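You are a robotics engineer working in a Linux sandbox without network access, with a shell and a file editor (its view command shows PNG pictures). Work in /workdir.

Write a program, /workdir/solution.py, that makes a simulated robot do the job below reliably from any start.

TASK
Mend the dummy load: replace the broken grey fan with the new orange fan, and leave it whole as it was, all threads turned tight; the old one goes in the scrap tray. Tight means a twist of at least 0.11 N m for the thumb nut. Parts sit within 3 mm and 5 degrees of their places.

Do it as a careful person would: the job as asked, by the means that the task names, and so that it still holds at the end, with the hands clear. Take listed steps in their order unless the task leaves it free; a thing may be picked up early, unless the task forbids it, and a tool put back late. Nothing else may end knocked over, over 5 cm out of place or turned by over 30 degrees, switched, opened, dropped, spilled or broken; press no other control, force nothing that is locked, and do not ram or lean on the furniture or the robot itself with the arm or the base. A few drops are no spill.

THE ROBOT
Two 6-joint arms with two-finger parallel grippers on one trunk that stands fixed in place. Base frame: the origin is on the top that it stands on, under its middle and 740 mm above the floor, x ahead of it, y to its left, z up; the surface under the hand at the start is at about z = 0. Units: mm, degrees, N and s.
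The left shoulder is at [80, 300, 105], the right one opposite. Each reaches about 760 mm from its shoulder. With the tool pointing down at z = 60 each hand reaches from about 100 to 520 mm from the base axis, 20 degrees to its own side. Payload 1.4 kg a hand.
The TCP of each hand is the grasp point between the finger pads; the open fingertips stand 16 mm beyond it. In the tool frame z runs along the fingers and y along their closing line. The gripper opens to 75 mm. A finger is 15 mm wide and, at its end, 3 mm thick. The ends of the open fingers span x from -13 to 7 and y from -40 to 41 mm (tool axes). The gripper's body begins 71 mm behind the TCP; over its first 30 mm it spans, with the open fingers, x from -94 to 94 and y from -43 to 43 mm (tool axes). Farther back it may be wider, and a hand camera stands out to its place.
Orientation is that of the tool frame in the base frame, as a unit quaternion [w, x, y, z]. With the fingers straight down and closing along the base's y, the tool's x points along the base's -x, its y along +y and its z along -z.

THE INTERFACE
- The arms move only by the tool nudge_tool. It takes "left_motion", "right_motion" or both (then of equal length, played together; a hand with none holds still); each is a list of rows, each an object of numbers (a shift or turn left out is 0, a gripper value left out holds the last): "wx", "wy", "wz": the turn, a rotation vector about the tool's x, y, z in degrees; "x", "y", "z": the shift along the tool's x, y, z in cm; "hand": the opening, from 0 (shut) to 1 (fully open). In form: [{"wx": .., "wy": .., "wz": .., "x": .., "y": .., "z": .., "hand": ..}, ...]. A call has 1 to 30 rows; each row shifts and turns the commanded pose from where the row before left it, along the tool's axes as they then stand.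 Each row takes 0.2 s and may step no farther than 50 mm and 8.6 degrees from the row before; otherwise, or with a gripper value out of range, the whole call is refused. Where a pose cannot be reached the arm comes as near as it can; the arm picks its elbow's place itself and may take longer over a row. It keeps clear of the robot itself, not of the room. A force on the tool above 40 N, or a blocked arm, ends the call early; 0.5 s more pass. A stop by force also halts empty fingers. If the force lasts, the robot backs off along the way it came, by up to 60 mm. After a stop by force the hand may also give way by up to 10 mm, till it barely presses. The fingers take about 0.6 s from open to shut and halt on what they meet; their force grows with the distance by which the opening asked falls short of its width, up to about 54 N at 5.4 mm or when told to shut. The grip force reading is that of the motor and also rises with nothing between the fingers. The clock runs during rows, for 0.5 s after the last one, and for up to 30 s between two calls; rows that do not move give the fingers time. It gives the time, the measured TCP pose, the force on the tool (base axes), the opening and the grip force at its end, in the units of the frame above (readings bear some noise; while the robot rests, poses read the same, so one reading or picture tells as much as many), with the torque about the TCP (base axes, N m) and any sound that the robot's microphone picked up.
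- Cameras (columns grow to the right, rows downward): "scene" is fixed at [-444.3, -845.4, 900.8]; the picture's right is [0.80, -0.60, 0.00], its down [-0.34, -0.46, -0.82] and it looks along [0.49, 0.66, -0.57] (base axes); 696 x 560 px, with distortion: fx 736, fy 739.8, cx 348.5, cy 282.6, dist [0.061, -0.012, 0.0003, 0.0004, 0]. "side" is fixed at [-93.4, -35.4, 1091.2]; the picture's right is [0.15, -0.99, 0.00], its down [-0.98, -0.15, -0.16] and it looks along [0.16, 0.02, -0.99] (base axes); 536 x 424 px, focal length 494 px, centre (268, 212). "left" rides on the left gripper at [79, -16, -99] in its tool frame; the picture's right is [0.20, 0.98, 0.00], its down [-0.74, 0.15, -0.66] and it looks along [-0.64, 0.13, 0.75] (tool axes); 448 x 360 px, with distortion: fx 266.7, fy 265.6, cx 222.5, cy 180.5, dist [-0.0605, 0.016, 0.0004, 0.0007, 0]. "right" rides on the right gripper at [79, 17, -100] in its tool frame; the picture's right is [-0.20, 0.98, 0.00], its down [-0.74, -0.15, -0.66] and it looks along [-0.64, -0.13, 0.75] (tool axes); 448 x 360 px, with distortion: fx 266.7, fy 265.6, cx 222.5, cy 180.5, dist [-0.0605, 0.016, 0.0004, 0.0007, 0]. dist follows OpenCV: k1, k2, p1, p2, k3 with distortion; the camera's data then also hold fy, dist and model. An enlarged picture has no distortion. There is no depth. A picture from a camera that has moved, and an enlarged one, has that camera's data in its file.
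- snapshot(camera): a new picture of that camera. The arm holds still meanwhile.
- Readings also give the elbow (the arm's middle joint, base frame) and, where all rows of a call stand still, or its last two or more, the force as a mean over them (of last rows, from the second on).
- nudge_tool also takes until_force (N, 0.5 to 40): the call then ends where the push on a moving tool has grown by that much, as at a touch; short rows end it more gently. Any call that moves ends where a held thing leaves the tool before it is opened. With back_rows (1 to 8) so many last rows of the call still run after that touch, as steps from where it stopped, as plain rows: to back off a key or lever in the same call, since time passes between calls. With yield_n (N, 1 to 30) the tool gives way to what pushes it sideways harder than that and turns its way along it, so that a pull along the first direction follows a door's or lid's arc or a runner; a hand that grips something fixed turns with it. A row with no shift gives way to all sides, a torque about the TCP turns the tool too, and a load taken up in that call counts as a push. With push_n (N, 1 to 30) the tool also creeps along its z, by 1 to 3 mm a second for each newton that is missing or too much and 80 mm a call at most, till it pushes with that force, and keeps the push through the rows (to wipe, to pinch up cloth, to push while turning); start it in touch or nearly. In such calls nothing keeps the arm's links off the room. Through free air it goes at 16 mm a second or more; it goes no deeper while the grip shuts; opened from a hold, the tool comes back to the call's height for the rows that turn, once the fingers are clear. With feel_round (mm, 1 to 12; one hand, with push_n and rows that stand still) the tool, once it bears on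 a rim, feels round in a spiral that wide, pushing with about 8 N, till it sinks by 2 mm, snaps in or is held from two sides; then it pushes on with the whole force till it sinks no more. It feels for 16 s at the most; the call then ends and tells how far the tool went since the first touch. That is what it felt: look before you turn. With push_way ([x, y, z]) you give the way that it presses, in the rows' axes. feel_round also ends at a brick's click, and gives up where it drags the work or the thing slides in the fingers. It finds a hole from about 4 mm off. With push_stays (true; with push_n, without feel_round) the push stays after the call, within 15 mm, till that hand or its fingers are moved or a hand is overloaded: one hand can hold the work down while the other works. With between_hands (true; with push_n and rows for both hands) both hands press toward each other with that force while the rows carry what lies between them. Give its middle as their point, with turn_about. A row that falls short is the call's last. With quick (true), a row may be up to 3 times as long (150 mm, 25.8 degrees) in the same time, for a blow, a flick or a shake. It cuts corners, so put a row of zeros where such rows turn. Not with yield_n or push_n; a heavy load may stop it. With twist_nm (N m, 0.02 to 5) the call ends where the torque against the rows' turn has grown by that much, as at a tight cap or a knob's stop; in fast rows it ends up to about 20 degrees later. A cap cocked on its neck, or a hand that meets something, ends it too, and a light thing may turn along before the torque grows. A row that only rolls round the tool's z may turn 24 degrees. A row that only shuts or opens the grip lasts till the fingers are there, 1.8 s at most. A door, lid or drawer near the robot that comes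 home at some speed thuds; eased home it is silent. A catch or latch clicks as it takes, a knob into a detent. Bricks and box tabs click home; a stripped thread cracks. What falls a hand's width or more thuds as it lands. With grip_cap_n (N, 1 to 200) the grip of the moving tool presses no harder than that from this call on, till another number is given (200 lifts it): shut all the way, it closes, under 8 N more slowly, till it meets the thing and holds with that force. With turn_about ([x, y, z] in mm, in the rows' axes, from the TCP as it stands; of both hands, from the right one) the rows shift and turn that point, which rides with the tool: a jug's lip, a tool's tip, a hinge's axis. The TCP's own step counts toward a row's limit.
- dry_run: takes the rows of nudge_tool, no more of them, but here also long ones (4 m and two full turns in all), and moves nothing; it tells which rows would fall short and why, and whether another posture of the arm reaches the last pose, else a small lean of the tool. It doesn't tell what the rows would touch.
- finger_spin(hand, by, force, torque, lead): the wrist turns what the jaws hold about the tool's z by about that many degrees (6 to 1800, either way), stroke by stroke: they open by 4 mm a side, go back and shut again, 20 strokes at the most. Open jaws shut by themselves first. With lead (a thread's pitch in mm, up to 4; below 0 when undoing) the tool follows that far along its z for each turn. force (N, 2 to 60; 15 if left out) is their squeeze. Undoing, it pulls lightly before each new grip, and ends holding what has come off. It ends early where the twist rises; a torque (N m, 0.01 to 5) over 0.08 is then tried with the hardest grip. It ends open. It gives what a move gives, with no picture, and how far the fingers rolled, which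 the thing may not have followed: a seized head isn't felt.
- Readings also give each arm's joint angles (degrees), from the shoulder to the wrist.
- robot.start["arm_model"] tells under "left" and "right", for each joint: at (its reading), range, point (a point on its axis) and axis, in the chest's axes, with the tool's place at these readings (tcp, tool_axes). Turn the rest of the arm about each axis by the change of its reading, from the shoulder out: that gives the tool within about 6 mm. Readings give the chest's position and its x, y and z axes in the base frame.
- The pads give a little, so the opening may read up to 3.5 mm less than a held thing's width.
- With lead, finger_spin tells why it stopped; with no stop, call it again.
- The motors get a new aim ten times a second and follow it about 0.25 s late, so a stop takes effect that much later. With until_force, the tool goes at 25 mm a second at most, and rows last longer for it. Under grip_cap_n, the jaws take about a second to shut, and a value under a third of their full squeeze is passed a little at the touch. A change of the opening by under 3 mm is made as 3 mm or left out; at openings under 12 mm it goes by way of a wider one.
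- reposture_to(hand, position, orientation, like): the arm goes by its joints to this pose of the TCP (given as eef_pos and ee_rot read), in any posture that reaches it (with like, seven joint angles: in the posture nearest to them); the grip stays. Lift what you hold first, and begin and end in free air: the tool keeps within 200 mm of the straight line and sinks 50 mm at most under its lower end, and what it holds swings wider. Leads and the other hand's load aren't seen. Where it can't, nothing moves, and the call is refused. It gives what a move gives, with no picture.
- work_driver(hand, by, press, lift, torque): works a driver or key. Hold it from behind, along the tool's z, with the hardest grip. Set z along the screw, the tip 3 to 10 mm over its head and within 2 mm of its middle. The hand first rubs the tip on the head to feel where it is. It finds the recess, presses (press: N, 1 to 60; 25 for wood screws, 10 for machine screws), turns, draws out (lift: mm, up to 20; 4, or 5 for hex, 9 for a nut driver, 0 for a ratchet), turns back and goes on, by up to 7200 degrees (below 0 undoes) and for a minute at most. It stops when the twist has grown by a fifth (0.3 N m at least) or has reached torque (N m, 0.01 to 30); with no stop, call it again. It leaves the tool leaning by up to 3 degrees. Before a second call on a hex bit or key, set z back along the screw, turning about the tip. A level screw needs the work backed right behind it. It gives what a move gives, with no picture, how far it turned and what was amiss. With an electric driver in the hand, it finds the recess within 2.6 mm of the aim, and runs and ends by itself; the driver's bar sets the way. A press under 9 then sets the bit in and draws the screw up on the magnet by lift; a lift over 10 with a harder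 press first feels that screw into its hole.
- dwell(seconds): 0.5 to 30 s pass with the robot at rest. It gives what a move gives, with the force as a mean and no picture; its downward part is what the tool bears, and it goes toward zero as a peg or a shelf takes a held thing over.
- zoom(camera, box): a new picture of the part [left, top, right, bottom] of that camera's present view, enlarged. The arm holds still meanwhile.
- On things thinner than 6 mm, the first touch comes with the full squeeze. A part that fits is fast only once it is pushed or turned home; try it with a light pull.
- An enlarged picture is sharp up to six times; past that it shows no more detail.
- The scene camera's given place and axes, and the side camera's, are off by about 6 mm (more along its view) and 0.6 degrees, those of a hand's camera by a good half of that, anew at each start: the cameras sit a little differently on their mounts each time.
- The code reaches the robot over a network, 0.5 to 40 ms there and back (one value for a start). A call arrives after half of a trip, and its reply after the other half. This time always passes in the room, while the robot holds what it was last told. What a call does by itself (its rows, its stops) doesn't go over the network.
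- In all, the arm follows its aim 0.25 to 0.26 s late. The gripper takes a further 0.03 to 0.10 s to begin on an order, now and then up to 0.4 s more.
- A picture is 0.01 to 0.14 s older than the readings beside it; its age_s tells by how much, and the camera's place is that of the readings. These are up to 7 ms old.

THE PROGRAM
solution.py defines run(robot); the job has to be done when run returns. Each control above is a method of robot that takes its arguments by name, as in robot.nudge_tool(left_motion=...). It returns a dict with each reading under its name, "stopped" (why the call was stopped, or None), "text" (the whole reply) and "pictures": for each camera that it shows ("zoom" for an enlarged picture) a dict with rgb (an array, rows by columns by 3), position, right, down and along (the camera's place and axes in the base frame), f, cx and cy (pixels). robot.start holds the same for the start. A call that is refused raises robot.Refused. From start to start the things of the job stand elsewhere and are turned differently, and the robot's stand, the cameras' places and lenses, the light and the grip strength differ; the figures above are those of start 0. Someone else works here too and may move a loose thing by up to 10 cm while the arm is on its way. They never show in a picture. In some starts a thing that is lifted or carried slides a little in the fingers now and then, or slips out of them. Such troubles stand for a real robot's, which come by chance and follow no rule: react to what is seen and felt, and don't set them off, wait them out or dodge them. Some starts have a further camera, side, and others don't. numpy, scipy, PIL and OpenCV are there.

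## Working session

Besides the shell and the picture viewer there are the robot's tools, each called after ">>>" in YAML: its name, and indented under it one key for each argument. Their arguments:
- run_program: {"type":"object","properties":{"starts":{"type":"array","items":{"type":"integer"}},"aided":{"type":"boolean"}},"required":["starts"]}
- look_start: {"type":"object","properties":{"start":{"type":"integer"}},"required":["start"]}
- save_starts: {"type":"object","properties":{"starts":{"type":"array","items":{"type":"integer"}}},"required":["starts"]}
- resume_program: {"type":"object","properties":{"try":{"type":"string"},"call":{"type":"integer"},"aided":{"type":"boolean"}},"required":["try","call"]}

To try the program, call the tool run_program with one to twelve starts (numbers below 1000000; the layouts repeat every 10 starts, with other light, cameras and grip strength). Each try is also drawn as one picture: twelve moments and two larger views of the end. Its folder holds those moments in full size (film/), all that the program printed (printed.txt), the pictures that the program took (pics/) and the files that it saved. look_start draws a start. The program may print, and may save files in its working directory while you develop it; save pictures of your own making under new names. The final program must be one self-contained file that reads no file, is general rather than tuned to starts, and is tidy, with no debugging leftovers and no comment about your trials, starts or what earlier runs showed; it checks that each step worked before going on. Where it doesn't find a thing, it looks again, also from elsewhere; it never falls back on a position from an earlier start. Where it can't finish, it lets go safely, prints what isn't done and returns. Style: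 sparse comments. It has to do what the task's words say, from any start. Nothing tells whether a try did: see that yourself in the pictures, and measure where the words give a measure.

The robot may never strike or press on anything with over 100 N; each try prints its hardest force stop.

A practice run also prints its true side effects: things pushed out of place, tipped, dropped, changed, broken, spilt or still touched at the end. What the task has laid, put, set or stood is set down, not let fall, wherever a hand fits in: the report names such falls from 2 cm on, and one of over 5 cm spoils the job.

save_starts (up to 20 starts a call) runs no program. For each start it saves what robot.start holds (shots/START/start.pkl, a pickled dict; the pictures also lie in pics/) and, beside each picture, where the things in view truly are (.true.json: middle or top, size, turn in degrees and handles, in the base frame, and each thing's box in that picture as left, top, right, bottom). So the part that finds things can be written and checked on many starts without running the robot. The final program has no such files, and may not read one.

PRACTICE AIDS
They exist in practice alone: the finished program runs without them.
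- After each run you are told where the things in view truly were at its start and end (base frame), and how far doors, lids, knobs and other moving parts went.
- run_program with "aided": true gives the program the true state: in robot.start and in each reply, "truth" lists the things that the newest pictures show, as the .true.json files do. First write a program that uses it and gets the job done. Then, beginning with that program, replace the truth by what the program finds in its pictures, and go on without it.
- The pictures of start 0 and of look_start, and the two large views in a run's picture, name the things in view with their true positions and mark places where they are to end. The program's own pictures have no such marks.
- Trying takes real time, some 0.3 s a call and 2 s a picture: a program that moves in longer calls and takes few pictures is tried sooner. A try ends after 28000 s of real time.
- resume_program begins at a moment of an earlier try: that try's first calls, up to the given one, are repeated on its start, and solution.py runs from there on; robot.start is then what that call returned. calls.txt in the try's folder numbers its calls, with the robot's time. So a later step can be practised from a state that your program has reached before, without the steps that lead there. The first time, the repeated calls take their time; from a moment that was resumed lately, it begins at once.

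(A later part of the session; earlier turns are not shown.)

```bash
cd /workdir/dev; cat p5_world.py p6_room.py p7_find.py
```

```text
# ---------------------------------------------------------------- where things are

class Eyes:
    """Measures poses with the hand cameras, and learns the arms' joint offsets from them (a Kalman filter)."""

    PLAY = np.diag(np.square([0.15, 0.2, 0.2, 0.2, 0.15, 0.2]))
    PLANAR = [0, 1, 5]

    def __init__(self, arms):
        self.arms = arms
        self.P = np.diag([1.5 ** 2] * 12 + [15.0 ** 2, 15.0 ** 2, 5.0 ** 2])
        self.anchor = None

    def move_anchor(self, X, doubt):
        self.anchor = np.array([X[0, 3], X[1, 3], yaw_of(X)])
        self.P[12:], self.P[:, 12:] = 0, 0
        self.P[12:, 12:] = np.diag(np.square([doubt[0], doubt[0], doubt[1]]))

    def match(self, pics, model, guess, spread, others, least=0.55):
        """Fits the model near the guess; where that is poor, it is sought over the whole range of doubt."""
        deviation = np.sqrt(np.diag(spread))
        reach, turn = 2.5 * deviation[:3].max(), 2.0 * deviation[5]
        best = Fit(guess)
        if reach < 6:
            best = fit(pics, model, guess, spread, (3, 2, 1.5, 1), others)
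        if best.share < least + 0.15:
            centre, n = apply(guess, model.centre), int(min(turn, 180) / 4)
            poses = [turned(guess, (0, 0, 4 * k), centre) for k in range(-n, n + 1)]
            for X in sweep(pics[0], model, poses, max(reach, 8), others, 4):
                for coarse in ((), (12, 8, 6)) if reach > 12 else ((),):
                    f = fit(pics, model, X, spread, (*coarse, 4, 3, 2, 1.5, 1), others, guess)
                    best = max(best, f, key=lambda f: f.share)
        return best

    def measure(self, arm, model, guess, doubt=None, alike=(), least=0.55, height=0.6, lean=0.25, others=()):
        """The pose of a model that stands near the guess; doubt: mm and degrees, None for the anchor.
        alike: turns that leave it looking nearly the same, to be ruled out. height, lean: doubt about these."""
        tool, J = arm.chain.state(arm.joints)
        centre = apply(guess, model.centre)
        J = carried_to(J, tool, centre)
        k = 6 * self.arms.index(arm)
        H = np.zeros((6, 15))
        H[:, k:k + 6] = -J
        S = J @ self.PLAY @ J.T + np.diag(np.square([0.4, 0.4, height, lean, lean, 0.25]))
        if doubt is None:
            H[self.PLANAR, 12:] = np.eye(3)
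        else:
            S[self.PLANAR, self.PLANAR] += np.square([doubt[0], doubt[0], doubt[1]])
        S += H @ self.P @ H.T
        pics = [arm.picture(apply(guess, model.points), 4 + 2.5 * np.sqrt(S.diagonal()[:2].max()))]
        tool, others = arm.tool, [*arm.in_the_way(), *others]
        f = self.match(pics, model, guess, S, others, least)
        for X in [f.X @ turn for turn in alike]:
            other = fit(pics, model, X, S, (3, 2, 1.5, 1), others)
            say('alike', f.share, other.share)
            if other.share > f.share + 0.01:
                f = other
        guess = min([guess, *(guess @ turn for turn in alike)], key=lambda G: norm(gap(G, f.X)[3:]))
        if f.share < least:
            return None
        e = gap(guess @ pose(model.centre), f.X @ pose(model.centre))
        K = self.P @ H.T @ np.linalg.inv(S)
        d = K @ e
        if e @ np.linalg.solve(S, e) < 40 and (doubt or abs(wrap(yaw_of(guess) - self.anchor[2])) < 45):
            self.P -= K @ (S - f.cov) @ K.T
            for i, a in enumerate(self.arms):
                a.offset = a.offset + d[6 * i:6 * i + 6]
            self.anchor += d[12:]
        elif doubt is None:
            self.move_anchor(f.X, (2, 1))
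        return arm.tool @ inv(tool) @ f.X

    def in_hand(self, arm, doubt=(1.5, 3.0), least=0.5):
        """Measures anew how the held thing sits in the fingers; gives the picture, or None if it isn't there."""
        thing = arm.held
        pic = arm.picture(apply(arm.tool @ thing.in_hand, thing.model.points), 4 + 2 * doubt[0])
        tool = arm.tool
        guess = tool @ thing.in_hand
        spread = np.diag(np.square([doubt[0]] * 3 + [doubt[1]] * 3))
        f = self.match([pic], thing.model, guess, spread, arm.in_the_way()[:1], least)
        if f.share < least:
            return None
        thing.in_hand = inv(tool) @ f.X
        return pic



# ---------------------------------------------------------------- the room

VAGUE, KNOWN = (14.0, 6.0), (2.5, 1.5)
MARGIN = 25.0
# A fallen thing is taken with the hand leaning by TIP, and is let go SHY degrees short of its next rest.
TIP, SHY = 36, 10


def from_above(z, yaws=range(0, 360, 30), back=0):
    return [flat(0, 0, 0, a) @ down(back, 0, z) @ pose(R=rot((0, lean, 0))) for a in yaws for lean in (0, 25, -25)]


class Thing:
    """X: its pose as last seen. seat: its pose on the load, while it is there. home: where it belongs there.
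    tint: its telling colour, with the height and radius of that. period: the turn after which it looks the same."""

    def __init__(self, name, model, tint=None, period=360, width=0.0, grasps=(), home=None):
        self.name, self.model, self.tint, self.period, self.width, self.home = name, model, tint, period, width, home
        self.rests, self.holds = [np.eye(4)], [np.array(grasps)]
        self.X = self.seat = self.in_hand = None
        self.doubt, self.alike = VAGUE, ()
        low, high = model.points.min(0), model.points.max(0)
        self.lattice = np.array(list(itertools.product(*np.linspace(low, high, 4).T)))
        self.radius = norm(model.points[:, :2], axis=1).max()
        self.opening = min(width + 15, 75)

    def grounded(self, R):
        """Its pose, turned by R, with its middle over the origin and its lowest point level with that."""
        X = pose(R=R) @ pose(-self.model.centre)
        return raised(X, -apply(X, self.model.points)[:, 2].min())

    def attitudes(self):
        """The ways in which it may lean on something."""
        tilts = range(0, 166 if self.period == 1 else 61, 15)
        return [self.grounded(rot(w) @ rot((0, 0, spin))) for tilt in tilts
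                for w in circle(0, 0, 0, tilt, int(24 * np.sin(np.radians(tilt))) + 1)
                for spin in range(0, min(self.period, 90), 13)]

    def may_fall(self, tilts, spin=0):
        """Adds how it rests when, spun like that, it has fallen over by each angle, and how it is taken there."""
        self.rests = [flat(0, 0, 0, spin)]
        for tilt in tilts:
            rest = self.grounded(rot((0, tilt, 0)) @ rot((0, 0, spin)))
            pads = (0, 0, max(apply(rest, self.model.centre)[2] - 12, 6))
            tools = [pose(pads, rot((0, lean, 0))) @ down(0, 0, 0, yaw) @ pose((1, 0, -13))
                     for lean, yaw in [(TIP, 0), *itertools.product((0, 25, -25), (0, 180))]]
            self.rests.append(rest)
            self.holds.append(inv(rest) @ np.array(tools))

    @property
    def fallen(self):
        """Which of its rests it is in; 0 is upright."""
        loose = self.seat is None and self.X is not None
        return int(np.argmax([rest[2, :3] @ self.X[2, :3] for rest in self.rests])) if loose else 0

    @property
    def rest(self):
        return self.rests[self.fallen]

    @property
    def grasps(self):
        return self.holds[self.fallen]


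class Room:
    """Knows what stands where, and how much room that leaves an arm."""

    def __init__(self, arms):
        self.arms = arms
        # A fan is taken by its plain sides, or else by its upper rim, above the plug.
        sides = from_above(21, (90, 270), -3) + from_above(33.5, (0, 180), -3)
        self.load = Thing("load", load_model(), ("green", 14, 75))
        self.nuts = [Thing("thumb nut", nut_model(), ("brass", 18, 10), 1, 20, from_above(30), flat(*stud, GUARD_TOP))
                     for stud in STUDS]
        self.guard = Thing("guard", guard_model(), ("white", 7, 28), 90, 46, from_above(23), flat(0, 0, FAN_TOP))
        self.old = Thing("grey fan", fan_model(False), ("black", 18, 30), 360, 60, sides, flat(0, 0, SINK_TOP))
        self.new = Thing("orange fan", fan_model(True), ("orange", 20, 24), 360, 60, sides, flat(0, 0, SINK_TOP))
        self.tray = Thing("tray", tray_model(), ("red", 18, 68), 180)
        self.leaflet = Thing("leaflet", leaflet_model())
        self.stand = Thing("stand", stand_model([arm.chain.base for arm in arms]))
        self.stand.X, self.stand.doubt = np.eye(4), KNOWN
        self.parts = [*self.nuts, self.guard, self.old, self.new]
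        self.things = [self.load, *self.parts, self.tray, self.leaflet, self.stand]
        for thing in (*self.nuts, self.guard, self.old):
            thing.seat = thing.home
        for nut in self.nuts:
            nut.may_fall((76, 90, 180))
        self.new.may_fall((90, 180), -90)
        square = turns(0, 0, 0, 90)
        self.load.alike, self.old.alike = [square[2]], list(square[1:])
        self.new.alike = [*square[1:], *square @ down(0, 0, FAN_TOP - SINK_TOP)]
        self.shunned = []
        self.keep_off(MARGIN)
        self.table = self.table_colour = None
        self.chance = np.random.default_rng(0)

    def keep_off(self, margin):
        """Sets the room that is left round the leaflet and round what is put down."""
        self.margin, self.leaflet.doubt, self.barred = margin, (margin, VAGUE[1]), []

    def make_do(self):
        """Lessens that margin, if it can still be lessened."""
        if self.margin < 10:
            return False
        self.keep_off(self.margin - 10)
        return True

    def bar(self, arm, T):
        self.barred.append((arm, T))
        if len(self.barred) > 1:
            self.make_do()

    def where(self, thing):
        return thing.X if thing.seat is None else None if self.load.X is None else self.load.X @ thing.seat

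    def foot(self, thing):
        """The level pose on the ground under a thing, however it lies."""
        return self.where(thing) @ inv(thing.rest)

    def level(self, thing):
        """The nearest pose in which a loose thing lies squarely on what is under it."""
        foot = self.foot(thing)
        floors = (0, self.floor(thing, foot[:3, 3])) if thing in self.parts else (0,)
        return flat(*foot[:2, 3], min(floors, key=lambda z: abs(z - foot[2, 3] + 2)), yaw_of(foot)) @ thing.rest

    def askew(self, thing):
        e = gap(thing.X, self.level(thing))
        return thing in self.parts and (abs(e[2]) > 4 or norm(e[3:]) > (10 if thing.fallen else 4))

    def twins(self, thing):
        return [t for t in self.standing([thing]) if t in self.parts and t.width == thing.width]

    def could_lie(self, thing, X):
        """Whether a part at X would rest on something, and neither sink into that nor be taken for its twin."""
        P = apply(X, np.vstack([thing.model.points, thing.model.centre]))
        room = np.minimum(self.distance(P, [thing, self.leaflet, self.stand], wary=False), P[:, 2])
        apart = all(norm(gap(X, self.where(twin))[:3]) > 18 for twin in self.twins(thing))
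        borne = room[P[:, 2] < P[:, 2].min() + 3].min() < 12 or self.floor(thing, P[-1]) > P[:, 2].min() - 6
        return borne and room.min() > -11 and room[-1] > 0 and apart

    def neighbours(self, thing, p):
        """The models and poses of what may hide a part of a thing at p."""
        known = [t for t in self.standing([thing, self.leaflet, self.stand]) if t.doubt == KNOWN or t.seat is not None]
        return [(t.model, self.where(t)) for t in known
                if norm(self.where(t)[:2, 3] - p[:2]) < t.radius + thing.radius + 30]

    def screened(self, eye, P):
        """Which of the points are seen against the robot or the leaflet, or not at all."""
        screens = [(t.model, t.X) for t in (self.leaflet, self.stand) if t.X is not None]
        hit = covered(eye, P, screens + [arm.in_the_way()[0] for arm in self.arms], 3.0, 1.2)
        for arm in self.arms:
            centres, radii = arm.balls(arm.joints[None], arm.width)
            for c, r in zip(centres[0, radii > 30] - eye, radii[radii > 30]):
                hit |= (unit(P - eye) @ c > np.sqrt(max(c @ c - r * r, 0))) & (norm(c) < norm(P - eye, axis=1) + r)
        return hit

    def standing(self, but=()):
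        return [t for t in self.things if t not in but and t.in_hand is None and self.where(t) is not None]

    def assembly(self, but=None):
        """The model of the load with what is on it."""
        model = self.load.model
        for thing in self.parts:
            if thing.seat is not None and thing is not but:
                model = model.plus(thing.model, thing.seat)
        return model

    def distance(self, P, but=(), far=100.0, wary=True):
        """How far points are from the standing things (if wary, less the doubt about these); far at the most."""
        result = np.full(P.shape[:-1], far)
        for thing in self.standing(but):
            local = apply(inv(self.where(thing)), P)
            near = np.all((local > thing.lattice[0] - far) & (local < thing.lattice[-1] + far), -1)
            doubt = wary * ((thing if thing.seat is None else self.load).doubt[0] - KNOWN[0])
            for s in thing.model.solids if near.any() else ():
                d = (local[near] @ s.planes[:, :3].T + s.planes[:, 3]).max(1)
                result[near] = np.minimum(result[near], d - doubt)
        return result

    def clearance(self, arm, Q, width, held=None, but=(), wary=False):
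        P, radii = arm.balls(Q, width, held)
        # The farther from the fingertips, the less exactly the hand's place is known.
        room = (np.minimum(self.distance(P, but, 75.0, wary), P[..., 2]) - radii - 8 * (radii > 15)).min(1)
        room = np.minimum(room, arm.folded(Q))
        return np.minimum(room, self.apart(arm, Q, self.other(arm).joints) - 20) if wary else room

    def other(self, arm):
        return self.arms[1 - self.arms.index(arm)]

    def apart(self, arm, Q, q):
        """How far the arm at each of Q is from the other arm at q."""
        P, radii = arm.balls(Q, 75, arm.held)
        O, sizes = self.other(arm).balls(q[None], 75)
        big = sizes > 8
        return (norm(P[:, :, None] - O[0, big], axis=-1) - radii[:, None] - sizes[big]).min((1, 2))

    def overhang(self, arm, Q):
        """How much farther than at first the arm stands out over the table's edges, where walls may be."""
        P, radii = arm.balls(np.vstack([arm.first, Q]), 75)
        out = (P[..., :2] @ self.table[:, :2].T + self.table[:, 2] + radii[:, None]).max(1)
        return (out[1:] - out[0].clip(0)).max(1).clip(0)

    def merit(self, arm, tools, thing, rise):
        """How well the arm can take or leave the thing at each of the tool poses; -inf where it cannot."""
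        flattened = tools.reshape(-1, 4, 4)
        merit = np.full(len(flattened), -np.inf)
        Q = arm.chain.solve(flattened)
        for T in (T for a, T in self.barred if a is arm):
            Q[norm(gap(flattened, T) / (25, 25, 200, 15, 15, 20), axis=1) < 1] = np.nan
        ok = np.flatnonzero(arm.slack(Q) > 3)
        if len(ok):
            above = arm.chain.solve(raised(flattened[ok], rise), Q[ok])
            slack = np.minimum(arm.slack(Q[ok]), arm.slack(above))
            ok, above, slack = ok[slack > 3], above[slack > 3], slack[slack > 3]
        if len(ok):
            room = np.minimum(self.clearance(arm, Q[ok], thing.opening, but=[thing]),
                              self.clearance(arm, above, thing.opening, but=[thing]))
            P, radii = arm.balls(Q[ok], thing.opening)
            wide = (self.distance(P[:, radii > 8], [thing]) - radii[radii > 8]).min(1)
            value = np.minimum(slack, 15) / 15 + np.minimum(room, 5) / 5 + np.minimum(wide, 30) / 30
            value -= np.abs(Q[ok, 5]) / 300 + (norm(flattened[ok, :2, 3] - arm.chain.base, axis=1) - 330).clip(0) / 100
            value -= 16 * (1 + flattened[ok, 2, 2]) + self.overhang(arm, Q[ok]) / 50
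            value -= (45 - arm.folded(Q[ok])).clip(0) / 12
            fits = (room > (-3 if arm.held is thing and thing.fallen else 0.5)) & (wide > 0)
            merit[ok] = np.where(fits, value, -np.inf)
        return merit.reshape(tools.shape[:-2])

    def floor(self, thing, point):
        """The height of what lies under a point."""
        column = np.c_[np.tile(point[:2], (210, 1)), np.arange(105, 0, -0.5)]
        solid = self.distance(column, [thing, self.leaflet, self.stand], 5.0, False) < 0
        return column[solid.argmax(), 2] if solid.any() else 0.0

    def free_spots(self, thing):
        """Points on the table with room for the thing and the fingers."""
        grid = np.stack(np.meshgrid(np.arange(-100, 600, 20.0), np.arange(-700, 701, 20.0), [10.0]), -1).reshape(-1, 3)
        free = within(self.table, grid, thing.radius + 30)
        for arm in self.arms:
            free &= norm(grid[:, :2] - arm.chain.base, axis=1) > 170
        for p in self.shunned:
            free &= norm(grid[:, :2] - p, axis=1) > 80
        grid = grid[free]
        return grid[self.distance(grid, [thing]) > thing.radius + self.margin, :2]

    def route(self, arm, T, width):
        """Joint angles that lead to the pose, round or over what is in the way."""
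        A, base = arm.tool, arm.chain.base
        start, goal = arm.joints, arm.chain.solve(T)
        if arm.slack(goal) < 1:
            raise NoWay("a place is out of the arm's reach")

        def via(T, height, reach):
            out = T[:2, 3] - base
            T = shifted(T, (*out * (min(reach / norm(out), 1) - 1), 0))
            Q = arm.chain.solve(np.array([raised(T, z) for z in np.linspace(max(height - T[2, 3], 0), 0, 6)]))
            return list(Q[arm.slack(Q) > 2][:1])

        def anywhere():
            k, r = self.chance.uniform((0, 140), (1, 400))
            b = k * arm.chain.bearing(A[:3, 3]) + (1 - k) * arm.chain.bearing(T[:3, 3]) + self.chance.uniform(-30, 30)
            p = base + r * np.array([np.cos(np.radians(b)), np.sin(np.radians(b))])
            return via(down(*p, 60, b + self.chance.uniform(-110, 110)), self.chance.uniform(90, 165), r)

        def weigh(vias):
            path = [start]
            for q in [*vias, goal]:
                span = np.abs((q - path[-1]) / (4.5, 4, 4, 6, 6, 7)).max()
                if span > 0.1:
                    path += [*np.linspace(path[-1], q, int(span) + 2)[1:], q]
            path = np.array(path + [goal])
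            room = self.clearance(arm, path, max(width, arm.width), arm.held, wary=True)
            tools = arm.chain.forward(path)
            steps = norm(gap(tools[:-1], tools[1:]), axis=1)
            out = self.overhang(arm, path)
            beyond = (out[1:] - out[[0, -1]].max()).clip(0) / 5
            cost = steps @ (1 + (25 - room[1:]).clip(0) ** 2 / 40 + bool(arm.held) * tools[1:, 2, 3] / 100 + beyond)
            way = np.r_[0, np.cumsum(steps)]
            least = np.minimum(room[0] - 1 + way / 15, room[-1] - 1 + (way[-1] - way) / 15).clip(None, 3)
            return cost if np.all(room > least) else np.inf, path[1:]

        low = (arm.held and self.load.X is not None) or norm(gap(A, T)[:2]) < 40
        heights = (0, 90, 115, 140, 160) if low else (140, 160)
        ends = [(via(A, z, 999), via(T, z, 999)) for z in heights]
        options = [weigh(a + via(A, z, r) + via(T, z, r) + b)
                   for z, (a, b) in zip(heights, ends) for r in (999, 290, 200)]
        for k in range(300):
            if np.isfinite([o[0] for o in options]).sum() >= (3 if k else 1):
                break
            a, b = ends[-1 - k % len(ends)]
            options.append(weigh(a + anywhere() + (anywhere() if k % 3 == 2 else []) + b))
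        cost, path = min(options, key=lambda o: o[0])
        if np.isinf(cost):
            raise NoWay("the arm finds no free way")
        return path


# ---------------------------------------------------------------- finding things

def chroma(rgb):
    return rgb / (rgb.sum(-1, keepdims=True) + 1e-6)


def ground(step, z=0.0, x=(-400, 900), y=(-900, 900)):
    return np.stack(np.meshgrid(np.arange(*x, step), np.arange(*y, step), [float(z)]), -1)[:, :, 0]


def within(outline, P, margin=0.0):
    return (P[..., :2] @ outline[:, :2].T + outline[:, 2]).max(-1) < -margin


def sampled(pic, P, image=None):
    """The picture's colours at a grid of points, and which of these it shows."""
    uv = pic.project(P)
    return pic.colours(uv, image), pic.inside(uv) & (unit(P - pic.eye) @ pic.T[:3, 2] > 0.6)


def table_colour(pic, P):
    """The commonest strong colour at the points."""
    rgb, seen = sampled(pic, P)
    rgb = rgb[seen & (rgb.sum(-1) > 90) & (norm(chroma(rgb) - 1 / 3, axis=-1) > 0.05)]
    if len(rgb) < 50:
        return None
    votes = norm(chroma(rgb)[:, None] - chroma(rgb)[::len(rgb) // 50], axis=-1) < 0.025
    return np.median(rgb[votes[:, votes.sum(0).argmax()]], 0)


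def tints(pic, table):
    """Masks of the picture for the colours that tell the things apart."""
    def like(colour):
        return norm(chroma(pic.smooth) - chroma(colour), axis=-1) < 0.45 * norm(chroma(colour) - 1 / 3)

    def coloured(middle, span):
        return (np.abs(wrap(hue - middle)) < span) & (strength > 0.45) & (value > 0.15)

    if like(table).mean() > 0.03:
        table = np.median(pic.smooth[like(table)], 0)
    hue, strength, value = np.moveaxis(cv2.cvtColor(pic.smooth, cv2.COLOR_RGB2HSV), -1, 0)
    value = value / table.max()
    masks = dict(table=like(table) & (value > 0.2), red=coloured(0, 10), orange=coloured(19, 9),
                 brass=coloured(48, 17), green=coloured(138, 22),
                 white=(strength < 0.22) & (value > 0.85), black=(strength < 0.4) & (value < 0.55))
    return {name: mask.astype(np.float32) for name, mask in masks.items()}


def table_outline(pics, table):
    """The half planes (a, b, c: a x + b y + c < 0) that bound what the pictures show of the table."""
    P = ground(10)
    found = np.zeros(P.shape[:2], bool)
    for pic in pics:
        shown, seen = sampled(pic, P, tints(pic, table)["table"])
        found |= cv2.erode(np.uint8((shown > 0.5) & seen), np.ones((3, 3))) > 0
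    if found.sum() < 100:
        raise Trouble("the table cannot be made out")
    return ConvexHull(P[found][:, :2]).equations


def spots(pic, masks, thing, room):
    """Places where the picture shows the thing's colour, with the table or the like round it: score, x, y."""
    tint, height, radius = thing.tint
    P = ground(5, height)
    mine, seen = sampled(pic, P, masks[tint])
    backdrop = sampled(pic, P, masks["table"] + (thing in room.parts) * (masks["red"] + masks["green"]))[0].clip(0, 1)
    seen &= within(room.table, P, -10)
    seen[seen] = ~room.screened(pic.eye, P[seen])

    def mean(image, inner, outer):
        r = 5 * norm(np.mgrid[-30:31, -30:31], axis=0)
        ring = np.float32((r >= inner) & (r <= outer))
        return cv2.filter2D(np.float32(image * seen), -1, ring / ring.sum())

    around = thing.radius + 5, thing.radius + 35
    score = mean(mine, 0, radius) * (1 - mean(backdrop, 0, radius))
    score *= 0.1 + mean(backdrop, *around) / mean(1, *around).clip(0.6)
    size = 2 * int(thing.radius / 5) + 1
    peaks = (score >= cv2.dilate(score, np.ones((size, size)))) & (score > 0.012)
    return np.c_[score[peaks], P[peaks][:, :2]]


def tinted(pic, mask, thing, X, others):
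    """How much of the thing, if it is at X, is seen within the mask."""
    P = apply(X, 0.35 * thing.model.centre + 0.65 * thing.lattice)
    shown, seen = (a[:, 0] for a in sampled(pic, P[:, None], mask))
    seen &= ~covered(pic.eye, P, others)
    return shown[seen].sum() / max(seen.sum(), 1)


def find_leaflet(pics, table, outline):
    """The pose at which the leaflet covers white, and hides the table, in all the pictures; None if there is none."""
    along = np.linspace(-200, 200, 9)
    pages = np.array([(x, side * 90 * (1 - z / 265), z) for x in along for side in (1, -1) for z in (5, 70, 150, 245)])
    around = np.array([*itertools.product(along, (-112, 112), [0]),
                       *itertools.product((-225, 225), (-85, -30, 30, 85), [0])])
    masks = [tints(pic, table) for pic in pics]

    def grid(*ranges):
        return np.array(list(itertools.product(*(np.arange(*r) for r in ranges))), float)

    def put(P, places):
        x, y, yaw = places.T[..., None]
        c, s = np.cos(np.radians(yaw)), np.sin(np.radians(yaw))
        return np.stack([x + c * P[:, 0] - s * P[:, 1], y + s * P[:, 0] + c * P[:, 1], 0 * c + P[:, 2]], -1)

    def scores(places):
        total = np.where(within(outline, put(pages[pages[:, 2] < 10], places), -40).all(1), 0, -np.inf)
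        ok = np.flatnonzero(total == 0)
        for rows in np.array_split(ok, len(ok) // 20000 + 1) if len(ok) else ():
            inner, outer = put(pages, places[rows]), put(around, places[rows])
            for pic, mask in zip(pics, masks):
                for P, image in ((inner, 0.5 * mask["white"] - 2 * mask["table"]), (outer, 2 * mask["table"] - 0.7)):
                    value, seen = sampled(pic, P, cv2.blur(image, (3, 3)))
                    total[rows] += np.sum(value * seen, 1)
        return total

    places = grid((-300, 800, 25), (-800, 801, 25), (0, 180, 7.5))
    places = places[within(outline, places, 50)]
    places = places[np.argsort(-scores(places))[:12]]
    places = (places[:, None] + grid((-15, 16, 5), (-15, 16, 5), (-6, 7, 1.5))).reshape(-1, 3)
    total = scores(places)
    x, y, yaw = places[total.argmax()]
    return flat(x, y, 0, yaw) if total.max() > 15 else None


def recognise(pic, model, poses, radius, others=(), lean=0.7):
    """The best fit of the model near any of the poses."""
    spread = [radius, radius, 3.3 + lean, lean, lean, 15]
    fits = []
    for X in sweep(pic, model, poses, radius, others, 8):
        start = min(poses, key=lambda Y: norm(gap(X, Y)[3:]))
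        uv = pic.project(apply(X, model.centre))
        X = shifted(start, pic.at_height(uv, apply(start, model.centre)[2]) - apply(start, model.centre))
        fits.append(fit([pic], model, X, spread, (6, 4, 3, 2, 1.5, 1), others))
    return max(fits, key=lambda f: f.share, default=Fit(poses[0]))
```

```bash
cd /workdir/dev; sed -n 1,470p p8_job.py
```

```text
# ---------------------------------------------------------------- the job

CLEAR = 16.0


def heading(T):
    """The yaw of a tool that points down."""
    return np.degrees(np.arctan2(-T[0, 1], T[1, 1]))


def outward(arm, bearing, reach, z, roll=0.0):
    b = np.radians(bearing)
    return down(*arm.chain.base + reach * np.array([np.cos(b), np.sin(b)]), z, bearing + roll)


class Job:
    def __init__(self, robot):
        self.robot = robot
        self.arms = [Arm(robot, side) for side in ("left", "right")]
        self.hands = {arm.side: arm for arm in self.arms}
        self.fixed = [camera for camera in robot.start["pictures"] if camera not in self.hands]
        self.room = Room(self.arms)
        self.eyes = Eyes(self.arms)
        self.main = None

    # Finding

    def survey(self):
        room = self.room
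        pics = {camera: Picture(data) for camera, data in self.robot.start["pictures"].items()}
        colours = [table_colour(pic, ground(8, 0, (0, 400), (-350, 350))) for pic in pics.values()]
        colours = [colour for colour in colours if colour is not None]
        if not colours:
            raise Trouble("the table cannot be made out")
        room.table_colour = np.median(colours, 0)
        room.table = table_outline([pics[camera] for camera in self.fixed], room.table_colour)
        room.leaflet.X = find_leaflet(list(pics.values()), room.table_colour, room.table)
        for thing in (room.load, room.tray, room.new):
            self.seek(thing, pics if not any(arm.calibrated for arm in self.arms) else None)

    def photograph(self, camera, view=None, points=None):
        if camera in self.hands:
            return self.hands[camera].picture(points)
        return photograph(self.robot, camera, view, points)

    def seek(self, thing, pics=None):
        """Finds a thing anew: with the cameras as they stand, then with a hand's camera from other places."""
        room = self.room
        last = room.where(thing)
        thing.X = thing.seat = None
        strayed = last is not None and thing in room.parts
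        P = ground(20).reshape(-1, 3)
        P = P[within(room.table, P) & (np.min([norm(P[:, :2] - arm.chain.base, axis=1) for arm in self.arms], 0) < 600)]

        def prior(Q):
            if last is None:
                return np.ones(len(Q))
            return 0.05 + 1 / (1 + (norm(Q[:, :2] - last[:2, 3], axis=1) / 120) ** 4)

        chance, visited, finds = prior(P), [], []
        cameras = [a.side for a in self.arms if last is not None and norm(gap(a.tool, last)[:2]) < 250] + self.fixed
        for attempt in range(10):
            candidates = []
            for camera, pic in (pics or {camera: self.photograph(camera) for camera in cameras}).items():
                masks = tints(pic, room.table_colour)
                bare, seen = sampled(pic, P[:, None], masks["table"])
                chance[((bare > 0.9) & seen)[:, 0]] *= 0.05
                visited.append(pic.eye)
                for twin in () if thing is room.new else room.twins(thing):
                    corners = pic.project(apply(room.where(twin), twin.model.points))
                    cv2.fillConvexPoly(masks[thing.tint[0]], cv2.convexHull(np.int32(corners)), 0)
                found = spots(pic, masks, thing, room)
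                found[:, 0] *= prior(found[:, 1:])
                trust = 1.0 if camera in self.fixed else 10.0 if self.hands[camera].calibrated else 0.2
                candidates += [(trust * score, score, x, y, camera, pic) for score, x, y in sorted(found.tolist())[-3:]]
            for rank, (_, score, x, y, camera, pic) in enumerate(sorted(candidates, key=lambda c: -c[0])[:3 + strayed]):
                likely = self.identify(thing, camera, pic, x, y, strayed and camera in self.hands and rank < 2)
                near = norm(P[:, :2] - (x, y), axis=1) < 45
                chance[near] += 10 * (score + 0.5 * bool(likely)) / (1 + attempt) ** 2
                # A stray part may lie anyhow; only a hand's camera shows that well enough.
                finds += [] if strayed and camera in self.fixed else likely
                if any(find[0] > (0.7 if thing in room.parts else 0.5) for find in finds):
                    break
            if finds and max(find[0] for find in finds) > (0.65 - 0.05 * attempt) * strayed:
                _, thing.X, thing.doubt = max(finds, key=lambda find: find[0])
                if thing is room.load:
                    self.eyes.move_anchor(thing.X, thing.doubt)
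                    self.choose_main()
                if thing is room.guard:
                    thing.X = min(thing.X @ turns(0, 0, 0, thing.period), key=lambda X: norm(gap(X, last)[3:]))
                return
            pics, cameras = None, [self.go_and_see(P, chance, visited).side] + (self.fixed if attempt % 3 == 0 else [])
        thing.X = last
        raise Lost(thing, "cannot be found")

    def identify(self, thing, camera, view, x, y, anyhow):
        """Takes a closer look at a spot of the thing's colour. Lists how it may lie there: likeness, pose, doubt."""
        room, arm, height = self.room, self.hands.get(camera), thing.tint[1]
        model, finds = room.assembly() if thing is room.load else thing.model, []
        for floor in FLOORS if thing in room.parts else (0,):
            p = view.at_height(view.project((x, y, height)), floor + height) - height * UP
            if floor and min(abs(room.floor(thing, p + d) - floor) for d in circle(0, 0, 0, 8, 6)) > 2:
                continue
            corners = [p + d for z in (0, model.points[:, 2].max()) for d in circle(0, 0, z, thing.radius + 30, 8)]
            pic = self.photograph(camera, view, corners)
            radius, others, fits = min(thing.radius + 10, 40), arm.in_the_way() if arm else (), []
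            masks = tints(pic, room.table_colour)
            for k, rest in enumerate(thing.rests if arm or thing in room.nuts else thing.rests[:1]):
                yaws = range(0, thing.period, 6) if abs(rest[2, 2]) > 0.9 else range(0, 360, 12)
                f = recognise(pic, model, [flat(*p, a) @ rest for a in yaws], radius, others)
                X = f.X @ inv(rest)
                X = turned(X, np.degrees(np.cross(X[:3, 2], UP)), pic.eye) if arm else X
                fits.append((f.share - 0.02 * bool(k), f, flat(*X[:2, 3], floor, yaw_of(X)) @ rest))
            if anyhow and max(likeness for likeness, *_ in fits + finds) < 0.7:
                f = recognise(pic, model, [shifted(X, p) for X in thing.attitudes()], radius - 8, others, 10)
                f = recognise(pic, model, [f.X, *(f.X @ turn for turn in thing.alike)], 8, others, 10)
                fits.append((f.share - 0.08, f, f.X))
            for likeness, f, X in fits:
                likeness *= np.sqrt(min(f.count / len(model.edges(f.X, pic.eye)) / 0.7, 1))
                own, orange = (tinted(pic, masks[tint], thing, f.X, others) for tint in (thing.tint[0], "orange"))
                coloured = own > 0.15 and (thing is not room.old or orange < 0.1)
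                say('identify', thing.name, camera, p, likeness, f.count, X[:3, 3], tilt_of(X), yaw_of(X), own, orange, 1 * room.could_lie(thing, X))
                if likeness > 0.5 and (thing not in room.parts or coloured and room.could_lie(thing, X)):
                    finds.append((likeness, X, (max(VAGUE[0], 0.06 * norm(pic.eye - p)), VAGUE[1]) if arm else VAGUE))
        return finds

    def go_and_see(self, P, chance, visited):
        """Takes a hand to a new place, from where its camera sees the likeliest of the points."""
        room, views = self.room, []
        for arm in self.arms:
            poses = np.array([outward(arm, b, r, 155, roll) for b in range(-100, 101, 20) for r in (190, 260, 320, 370)
                              for roll in range(-100, 101, 40)])
            Q = arm.chain.solve(poses)
            ok = arm.slack(Q) > 4
            ok[ok] = room.clearance(arm, Q[ok], arm.width, arm.held, wary=True) > 20
            ok[ok] = room.overhang(arm, Q[ok]) < 15
            for T in poses[ok]:
                camera = T @ arm.mount
                x, y, z = apply(inv(camera), P).T
                shown = (np.abs(x) < 0.6 * z) & (y > -0.55 * z) & (y < np.where(np.abs(x) < 0.18 * z, 0.1, -0.15) * z)
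                gain = chance @ (shown / (1 + (z / 450) ** 4)) / (1 + norm(gap(arm.tool, T)) / 500)
                views.append((gain * min(norm(visited - camera[:3, 3], axis=1).min() / 80, 1), arm, T, shown))
        for _, arm, T, shown in sorted(views, key=lambda view: -view[0])[:5]:
            try:
                self.travel(arm, T, None if arm.held else 75)
            except NoWay:
                continue
            chance[shown] *= 0.3
            return arm
        raise Trouble("no hand can get to a place to look from")

    # Measuring

    def look(self, arm, thing):
        """Measures a thing that stands about where it was last seen."""
        room = self.room
        host = room.load if thing.seat is not None else thing
        alike = () if host.doubt == KNOWN else host.alike
        if host is room.load:
            x, y, yaw = self.eyes.anchor
            X = self.eyes.measure(arm, room.assembly(), flat(x, y, 0, yaw), None, alike, 0.55 if alike else 0.45)
        else:
            guess, play = room.level(thing), (0.6, 8 if thing.fallen else 0.25)
            if room.askew(thing):
                guess, play = thing.X, (4, 8)
            others = room.neighbours(thing, guess[:3, 3]) if thing in room.parts else ()
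            X = self.eyes.measure(arm, thing.model, guess, thing.doubt, alike, 0.55, *play, others)
        if X is None:
            raise Lost(host)
        host.X, host.doubt = X, KNOWN
        return room.where(thing)

    def in_tray(self, thing):
        p = apply(inv(self.room.tray.X), self.room.where(thing)[:3, 3])
        return thing.in_hand is None and np.all(np.abs(p) < (60, 50, 30))

    def on_table(self, thing):
        room = self.room
        return thing.in_hand is None and room.foot(thing)[2, 3] < 9 and not (room.askew(thing) or self.in_tray(thing))

    def look_in_hand(self, arm):
        if not (self.eyes.in_hand(arm) or self.eyes.in_hand(arm, (5, 8))):
            raise Trouble(f"the {arm.held.name} cannot be made out in the fingers")

    def look_on_load(self, arm, thing):
        """Measures how a part sits on the load: shift and turn from where it belongs."""
        room = self.room
        L = self.look(arm, room.load)
        guess = L @ thing.seat
        pic = arm.picture(apply(guess, thing.model.points), 8)
        spread = np.diag(np.square([0.4, 0.4, 3, 0.7, 0.7, 1.5]))
        f = self.eyes.match([pic], thing.model, guess, spread, arm.in_the_way() + [(room.assembly(thing), L)], 0.5)
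        e = gap(thing.home, inv(L) @ f.X)
        if f.share < 0.5 or norm(e[:2]) > 3:
            thing.seat, thing.X = None, guess
            raise Lost(thing)
        if thing in room.nuts:
            thing.seat = raised(thing.home, np.clip(e[2] - 0.4, 0, THREAD))
        else:
            thing.seat = thing.home @ flat(*e[:2], 0, e[5])
        return e

    # Moving

    def travel(self, arm, T, width=None):
        if not arm.calibrated:
            self.wake(arm)
        other, goal = self.room.other(arm), arm.chain.solve(T)
        if other.tool[1, 3] / other.chain.base[1] < 0.5 or self.room.apart(arm, goal[None], other.joints)[0] < 50:
            self.rest(other, goal)
        try:
            path = self.room.route(arm, T, width or arm.width)
        except NoWay:
            self.room.bar(arm, T)
            raise
        self.check(arm, T, arm.follow(path, 2, width=width))

    def slide(self, arm, T, step=10.0):
        self.check(arm, T, arm.go(T, step))

    def check(self, arm, T, stopped):
        if stopped == SHORT:
            self.room.bar(arm, T)
            raise NoWay("a place is out of the arm's reach")
        if stopped:
            raise Trouble("the arm met something on its way")

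    def wake(self, arm):
        if arm.tool[2, 3] < 140:
            self.lift(arm, 145 - arm.tool[2, 3])
        arm.calibrate()

    def lift(self, arm, by):
        """Raises the hand by that much, or as far as it goes."""
        poses = np.array([raised(arm.tool, z) for z in np.linspace(by, 0, 8)])
        reached = arm.slack(arm.chain.solve(poses, np.tile(arm.joints, (8, 1)))) > 1
        if reached.any():
            arm.go(poses[reached.argmax()], 12)

    def rest(self, arm, q):
        """Takes the hand up and out of the way of the other arm, which is to stand at q."""
        room, side = self.room, np.sign(arm.chain.base[1])
        poses = np.array([outward(arm, side * b, r, z)
                          for b in range(-50, 31, 10) for r in (180, 240) for z in (155, 125)])
        Q = arm.chain.solve(poses)
        poses, Q = poses[arm.slack(Q) > 3], Q[arm.slack(Q) > 3]
        merit = room.clearance(arm, Q, 75).clip(None, 40) + room.apart(arm, Q, q).clip(None, 100) / 2
        T = poses[np.argmax(merit - 5 * room.overhang(arm, Q) + poses[:, :3, 3] @ (0, side / 10, 0.1))]
        if norm(gap(arm.tool, T)[:3]) > 20 and arm.follow(room.route(arm, T, arm.width)):
            raise Trouble("the arm met something on its way")

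    def bear_down(self, arm, T):
        """Lowers the tool to about T until what it holds rests on something."""
        for depth in (3, 6, 10, 14):
            self.slide(arm, raised(T, -depth), 4)
            if arm.tool[2, 3] > T[2, 3] - depth + 1.8:
                return
        raise Trouble("there is nothing to set it on")

    # Taking and putting

    def rise(self, X):
        """How far a thing at X is lifted before it is carried off."""
        return max(STUD_TOP + 12 - X[2, 3], 12.0) + 40 * norm(X[2, :2]) if X[2, 3] > 40 else 40.0

    def merits(self, thing, poses):
        """For each arm and each grasp, its merit at the best of the poses; deep grasps are better."""
        tools, rise = poses[:, None] @ thing.grasps, max(self.rise(poses[0]), 35)
        return np.array([self.room.merit(arm, tools, thing, rise).max(0) + 0.5 * (arm is self.main)
                         for arm in self.arms]) - (thing.rest @ thing.grasps)[:, 2, 3] / 20

    def plan(self, thing, goals, loss):
        """An arm and a grasp that serve both where the thing is and at a goal; None if that loses too much merit."""
        here, there = self.merits(thing, self.room.where(thing)[None]), self.merits(thing, goals)
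        i, k = np.unravel_index(np.argmax(here + there), here.shape)
        if here[i, k] + there[i, k] > here.max() + there.max() - loss:
            return self.arms[i], thing.grasps[k]

    def relay(self, thing, goals):
        """Poses on the table where the thing can be put so that a new grasp takes it to one of the goals."""
        room, X = self.room, self.room.where(thing)
        first, second = (m > m.max() - 1.5 for m in (self.merits(thing, X[None]), self.merits(thing, goals)))
        spots = room.free_spots(thing)
        far = sum(np.min([norm(spots - a.chain.base, axis=1) for a, ok in zip(self.arms, oks) if ok.any()]
                         + [np.full(len(spots), 999)], 0).clip(300) ** 2 for oks in (first, second))
        best, most = None, -np.inf
        for x, y in spots[np.argsort(far / 300 + norm(spots - X[:2, 3], axis=1) / 5)[:12]]:
            poses = turns(x, y, 0) @ thing.rest
            there = [room.merit(a, poses[:, None] @ thing.grasps, thing, 40) + (a is self.main) for a in self.arms]
            leave, take = (np.max([np.where(ok, m, -np.inf).max(1) for m, ok in zip(there, oks)], 0)
                           for oks in (first, second))
            merit = leave + take
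            if merit.max() > most + 0.3:
                best, most = poses[merit > merit.max() - 0.3], merit.max()
        if best is None and room.make_do():
            return self.relay(thing, goals)
        if best is None:
            raise Trouble(f"no hand can bring the {thing.name} to its place")
        return best

    def parking(self, thing, arm):
        room, base = self.room, arm.chain.base
        spots = room.free_spots(thing)
        middle = arm.tool[:2, 3] if room.load.X is None else room.load.X[:2, 3]
        cost = norm(spots - middle, axis=1) + 3 * np.abs(norm(spots - base, axis=1) - 265).clip(35)
        # The ground between the arms stays free for handing things on.
        cost += 3 * (430 - norm(spots - base * (1, -1), axis=1)).clip(0, 70) + 3 * (130 - spots[:, 0]).clip(0)
        points = np.c_[spots, np.full(len(spots), 10)]
        cost -= 2 * room.distance(points, [thing]).clip(0, thing.radius + 70)
        cost -= 1.5 * room.distance(points, [room.load, room.tray, *room.parts], 130.0)
        grasp = inv(thing.in_hand) if arm.held is thing else thing.grasps[0]
        for least, share in ((1.5, 0.3), (-5, 0)):
            for x, y in spots[np.argsort(cost)[:200]]:
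                poses = turns(x, y, 0) @ thing.rest
                if np.mean(room.merit(arm, poses @ grasp, thing, 40) > least) > share:
                    return poses
        raise Trouble(f"there is no room to put the {thing.name} down")

    def reach_round(self, arm, thing, grasp):
        """Brings the open fingers round the thing; False if it turns out to lie otherwise than thought."""
        room = self.room
        X = room.where(thing)
        over = apply(X, thing.model.points)[:, 2].max() + 36 - (X @ grasp)[2, 3]
        self.travel(arm, raised(X @ grasp, max(self.rise(X), 35, over * (thing.seat is None))), thing.opening)
        if norm(gap(X, self.look(arm, thing)) / (12, 12, 12, 20, 20, 10)) > 1:
            return False
        for height in (24, 0):
            T = raised(room.where(thing) @ grasp, height)
            self.slide(arm, T)
            for _ in range(3):
                T = raised(self.look(arm, thing) @ grasp, height)
                if norm(gap(arm.tool, T) / (1.5, 1.5, 2, 2, 2, 1.5)) < 1:
                    break
                arm.settle(T, (0.8, 0.8, 1.0, 1, 1, 0.8), tries=2)
                if height:
                    break
        if norm(gap(arm.tool, T) / (4, 4, 4, 5, 5, 5)) > 1:
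            raise Trouble(f"the fingers do not get round the {thing.name}")
        return True

    def take(self, arm, thing, grasp):
        room = self.room
        if not self.reach_round(arm, thing, grasp):
            return
        tool = arm.tool
        arm.grip(0, 40)
        # The scrap fan may as well be held across its plug.
        if not -4.5 < arm.width - thing.width < (9 if thing is room.old and thing.seat is None else 2):
            arm.grip(thing.opening)
            raise Lost(thing if thing.seat is None else room.load)
        if thing.seat is not None and not self.comes_off(arm, 18 if thing is room.old else 8):
            arm.grip(thing.opening)
            raise Trouble(f"the {thing.name} does not come off")
        self.pick_up(arm, thing, tool)

    def free_up(self, thing):
        """Lifts a thing out of a corner with whatever grip there is room for, and lays it on open ground."""
        room, tools = self.room, []
        for yaw in range(0, 360, 10):
            T = down(*apply(thing.X, thing.model.centre), yaw)
            _, across, deep = apply(inv(T) @ thing.X, thing.model.points).T
            touch = max(deep[side * across > np.max(side * across) - 1.5].min() for side in (1, -1))
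            if np.ptp(across) < thing.opening - 6:
                tools.append(T @ pose((0, (across.max() + across.min()) / 2, touch - 9)))
        merits = [(merit, arm, T) for arm in self.arms if tools
                  for merit, T in zip(room.merit(arm, np.array(tools), thing, 40), tools)]
        merit, arm, T = max(merits, key=lambda m: m[0], default=(-np.inf, None, None))
        if np.isinf(merit) and not room.make_do():
            raise Lost(thing, "lies where no hand gets at it")
        if np.isfinite(merit) and self.reach_round(arm, thing, inv(thing.X) @ T):
            T, X = arm.tool, thing.X
            arm.grip(0, 20)
            arm.held, thing.in_hand = thing, inv(T) @ X
            self.slide(arm, raised(T, self.rise(X)), 6)
            T = self.best_goal(arm, self.parking(thing, arm)) @ inv(thing.in_hand)
            self.travel(arm, raised(T, 40))
            self.slide(arm, raised(T, 14))
            self.bear_down(arm, raised(T, 6))
            raise Lost(self.let_go(arm))

    def comes_off(self, arm, most=6):
        """Pulls ever harder, up to about that force (N), and tells if the hand rose freely."""
        T = arm.tool
        for pull in range(5, 18, 3):
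            stopped = arm.go(raised(T, pull), 3, still=2)
            force = -arm.reply[arm.side + "_wrist_force"][2]
            say('pull', pull, arm.tool[2, 3] - T[2, 3], arm.reply[arm.side + '_wrist_force'])
            if not stopped and force < 6 and arm.tool[2, 3] > T[2, 3] + 2.5:
                return True
            if stopped or force > most:
                break
        arm.go(T, 5)
        return False

    def pick_up(self, arm, thing, tool):
        """Lifts the thing, which the fingers gripped with the tool at that pose."""
        X = self.room.where(thing)
        arm.held, thing.seat, thing.in_hand = thing, None, inv(tool) @ X
        thing.in_hand[1, 3] = 0
        self.slide(arm, raised(tool, self.rise(X)), 6)
        try:
            self.look_in_hand(arm)
        except Trouble:
            self.slide(arm, tool, 6)
            raise Lost(self.let_go(arm))

    def best_goal(self, arm, goals):
        thing = arm.held
        merit = self.room.merit(arm, goals @ inv(thing.in_hand), thing, self.rise(goals[0]))
        return goals[merit.argmax()] if np.isfinite(merit.max()) else None

    def let_go(self, arm):
        arm.resync()
        thing = arm.release()
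        arm.grip(thing.opening)
        return thing

    def bare(self, arm, thing, X):
        """Whether the hand's camera shows nothing but table where the thing is to stand."""
        P = np.vstack([circle(*X[:2, 3], 0, r, 16) for r in np.linspace(3, thing.radius + 10, 4)])
        pic = arm.picture()
        table, seen = (a[:, 0] for a in sampled(pic, P[:, None], tints(pic, self.room.table_colour)["table"]))
        standing = [(t.model, self.room.where(t)) for t in self.room.standing([self.room.stand])]
        seen &= ~covered(pic.eye, P, arm.in_the_way() + standing, 4.0)
        say('bare', seen.sum(), np.sum(seen & (table < 0.5)))
        return np.sum(seen & (table < 0.5)) < 3 + 0.1 * seen.sum()

    def set_down(self, arm, goals, tray=None):
        room, thing = self.room, arm.held
        goal = self.best_goal(arm, goals)
        if goal is None:
            raise Trouble(f"the {thing.name} cannot be put there as it is held")
        self.travel(arm, raised(goal @ inv(thing.in_hand), self.rise(goal)))
        self.look_in_hand(arm)
        if tray:
            before = tray.X
            goal = self.look(arm, tray) @ inv(before) @ goal
        elif not self.bare(arm, thing, goal):
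            room.shunned.append(goal[:2, 3])
            raise Trouble("something lies in the way")
        T = goal @ inv(thing.in_hand)
        self.slide(arm, raised(T, 8))
        self.bear_down(arm, T)
        self.let_go(arm)
        self.slide(arm, raised(arm.tool, 35), 12)
        thing.X, thing.doubt = room.level(thing), KNOWN
        if arm.tool[2, 2] < -0.8:
            self.look(arm, thing)

    def holder(self, thing):
        return next((arm for arm in self.arms if arm.held is thing), None)

    def bring(self, thing, goals):
        """Gets the thing, upright, into a hand that can put it at one of the goals()."""
        for _ in thing.rests:
            if thing.fallen:
                self.tip_up(thing)
        return self.fetch(thing, goals, 4)

    def tip_up(self, thing):
        """Turns a fallen thing upright; one that is upside down, onto its side."""
        inverted = thing.rest[2, 2] < -0.9
        if inverted and thing in self.room.nuts and not self.holder(thing):
            spins = thing.X @ turns(0, 0, 0)
            merits = [self.merits(thing, X[None]).max(0) for X in spins]
            thing.X = spins[np.argmax([max(merit[0] + 10, merit.max()) for merit in merits])]
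        spots = self.room.free_spots(thing)
        reach = np.min([norm(spots - arm.chain.base, axis=1) for arm in self.arms], 0)
```

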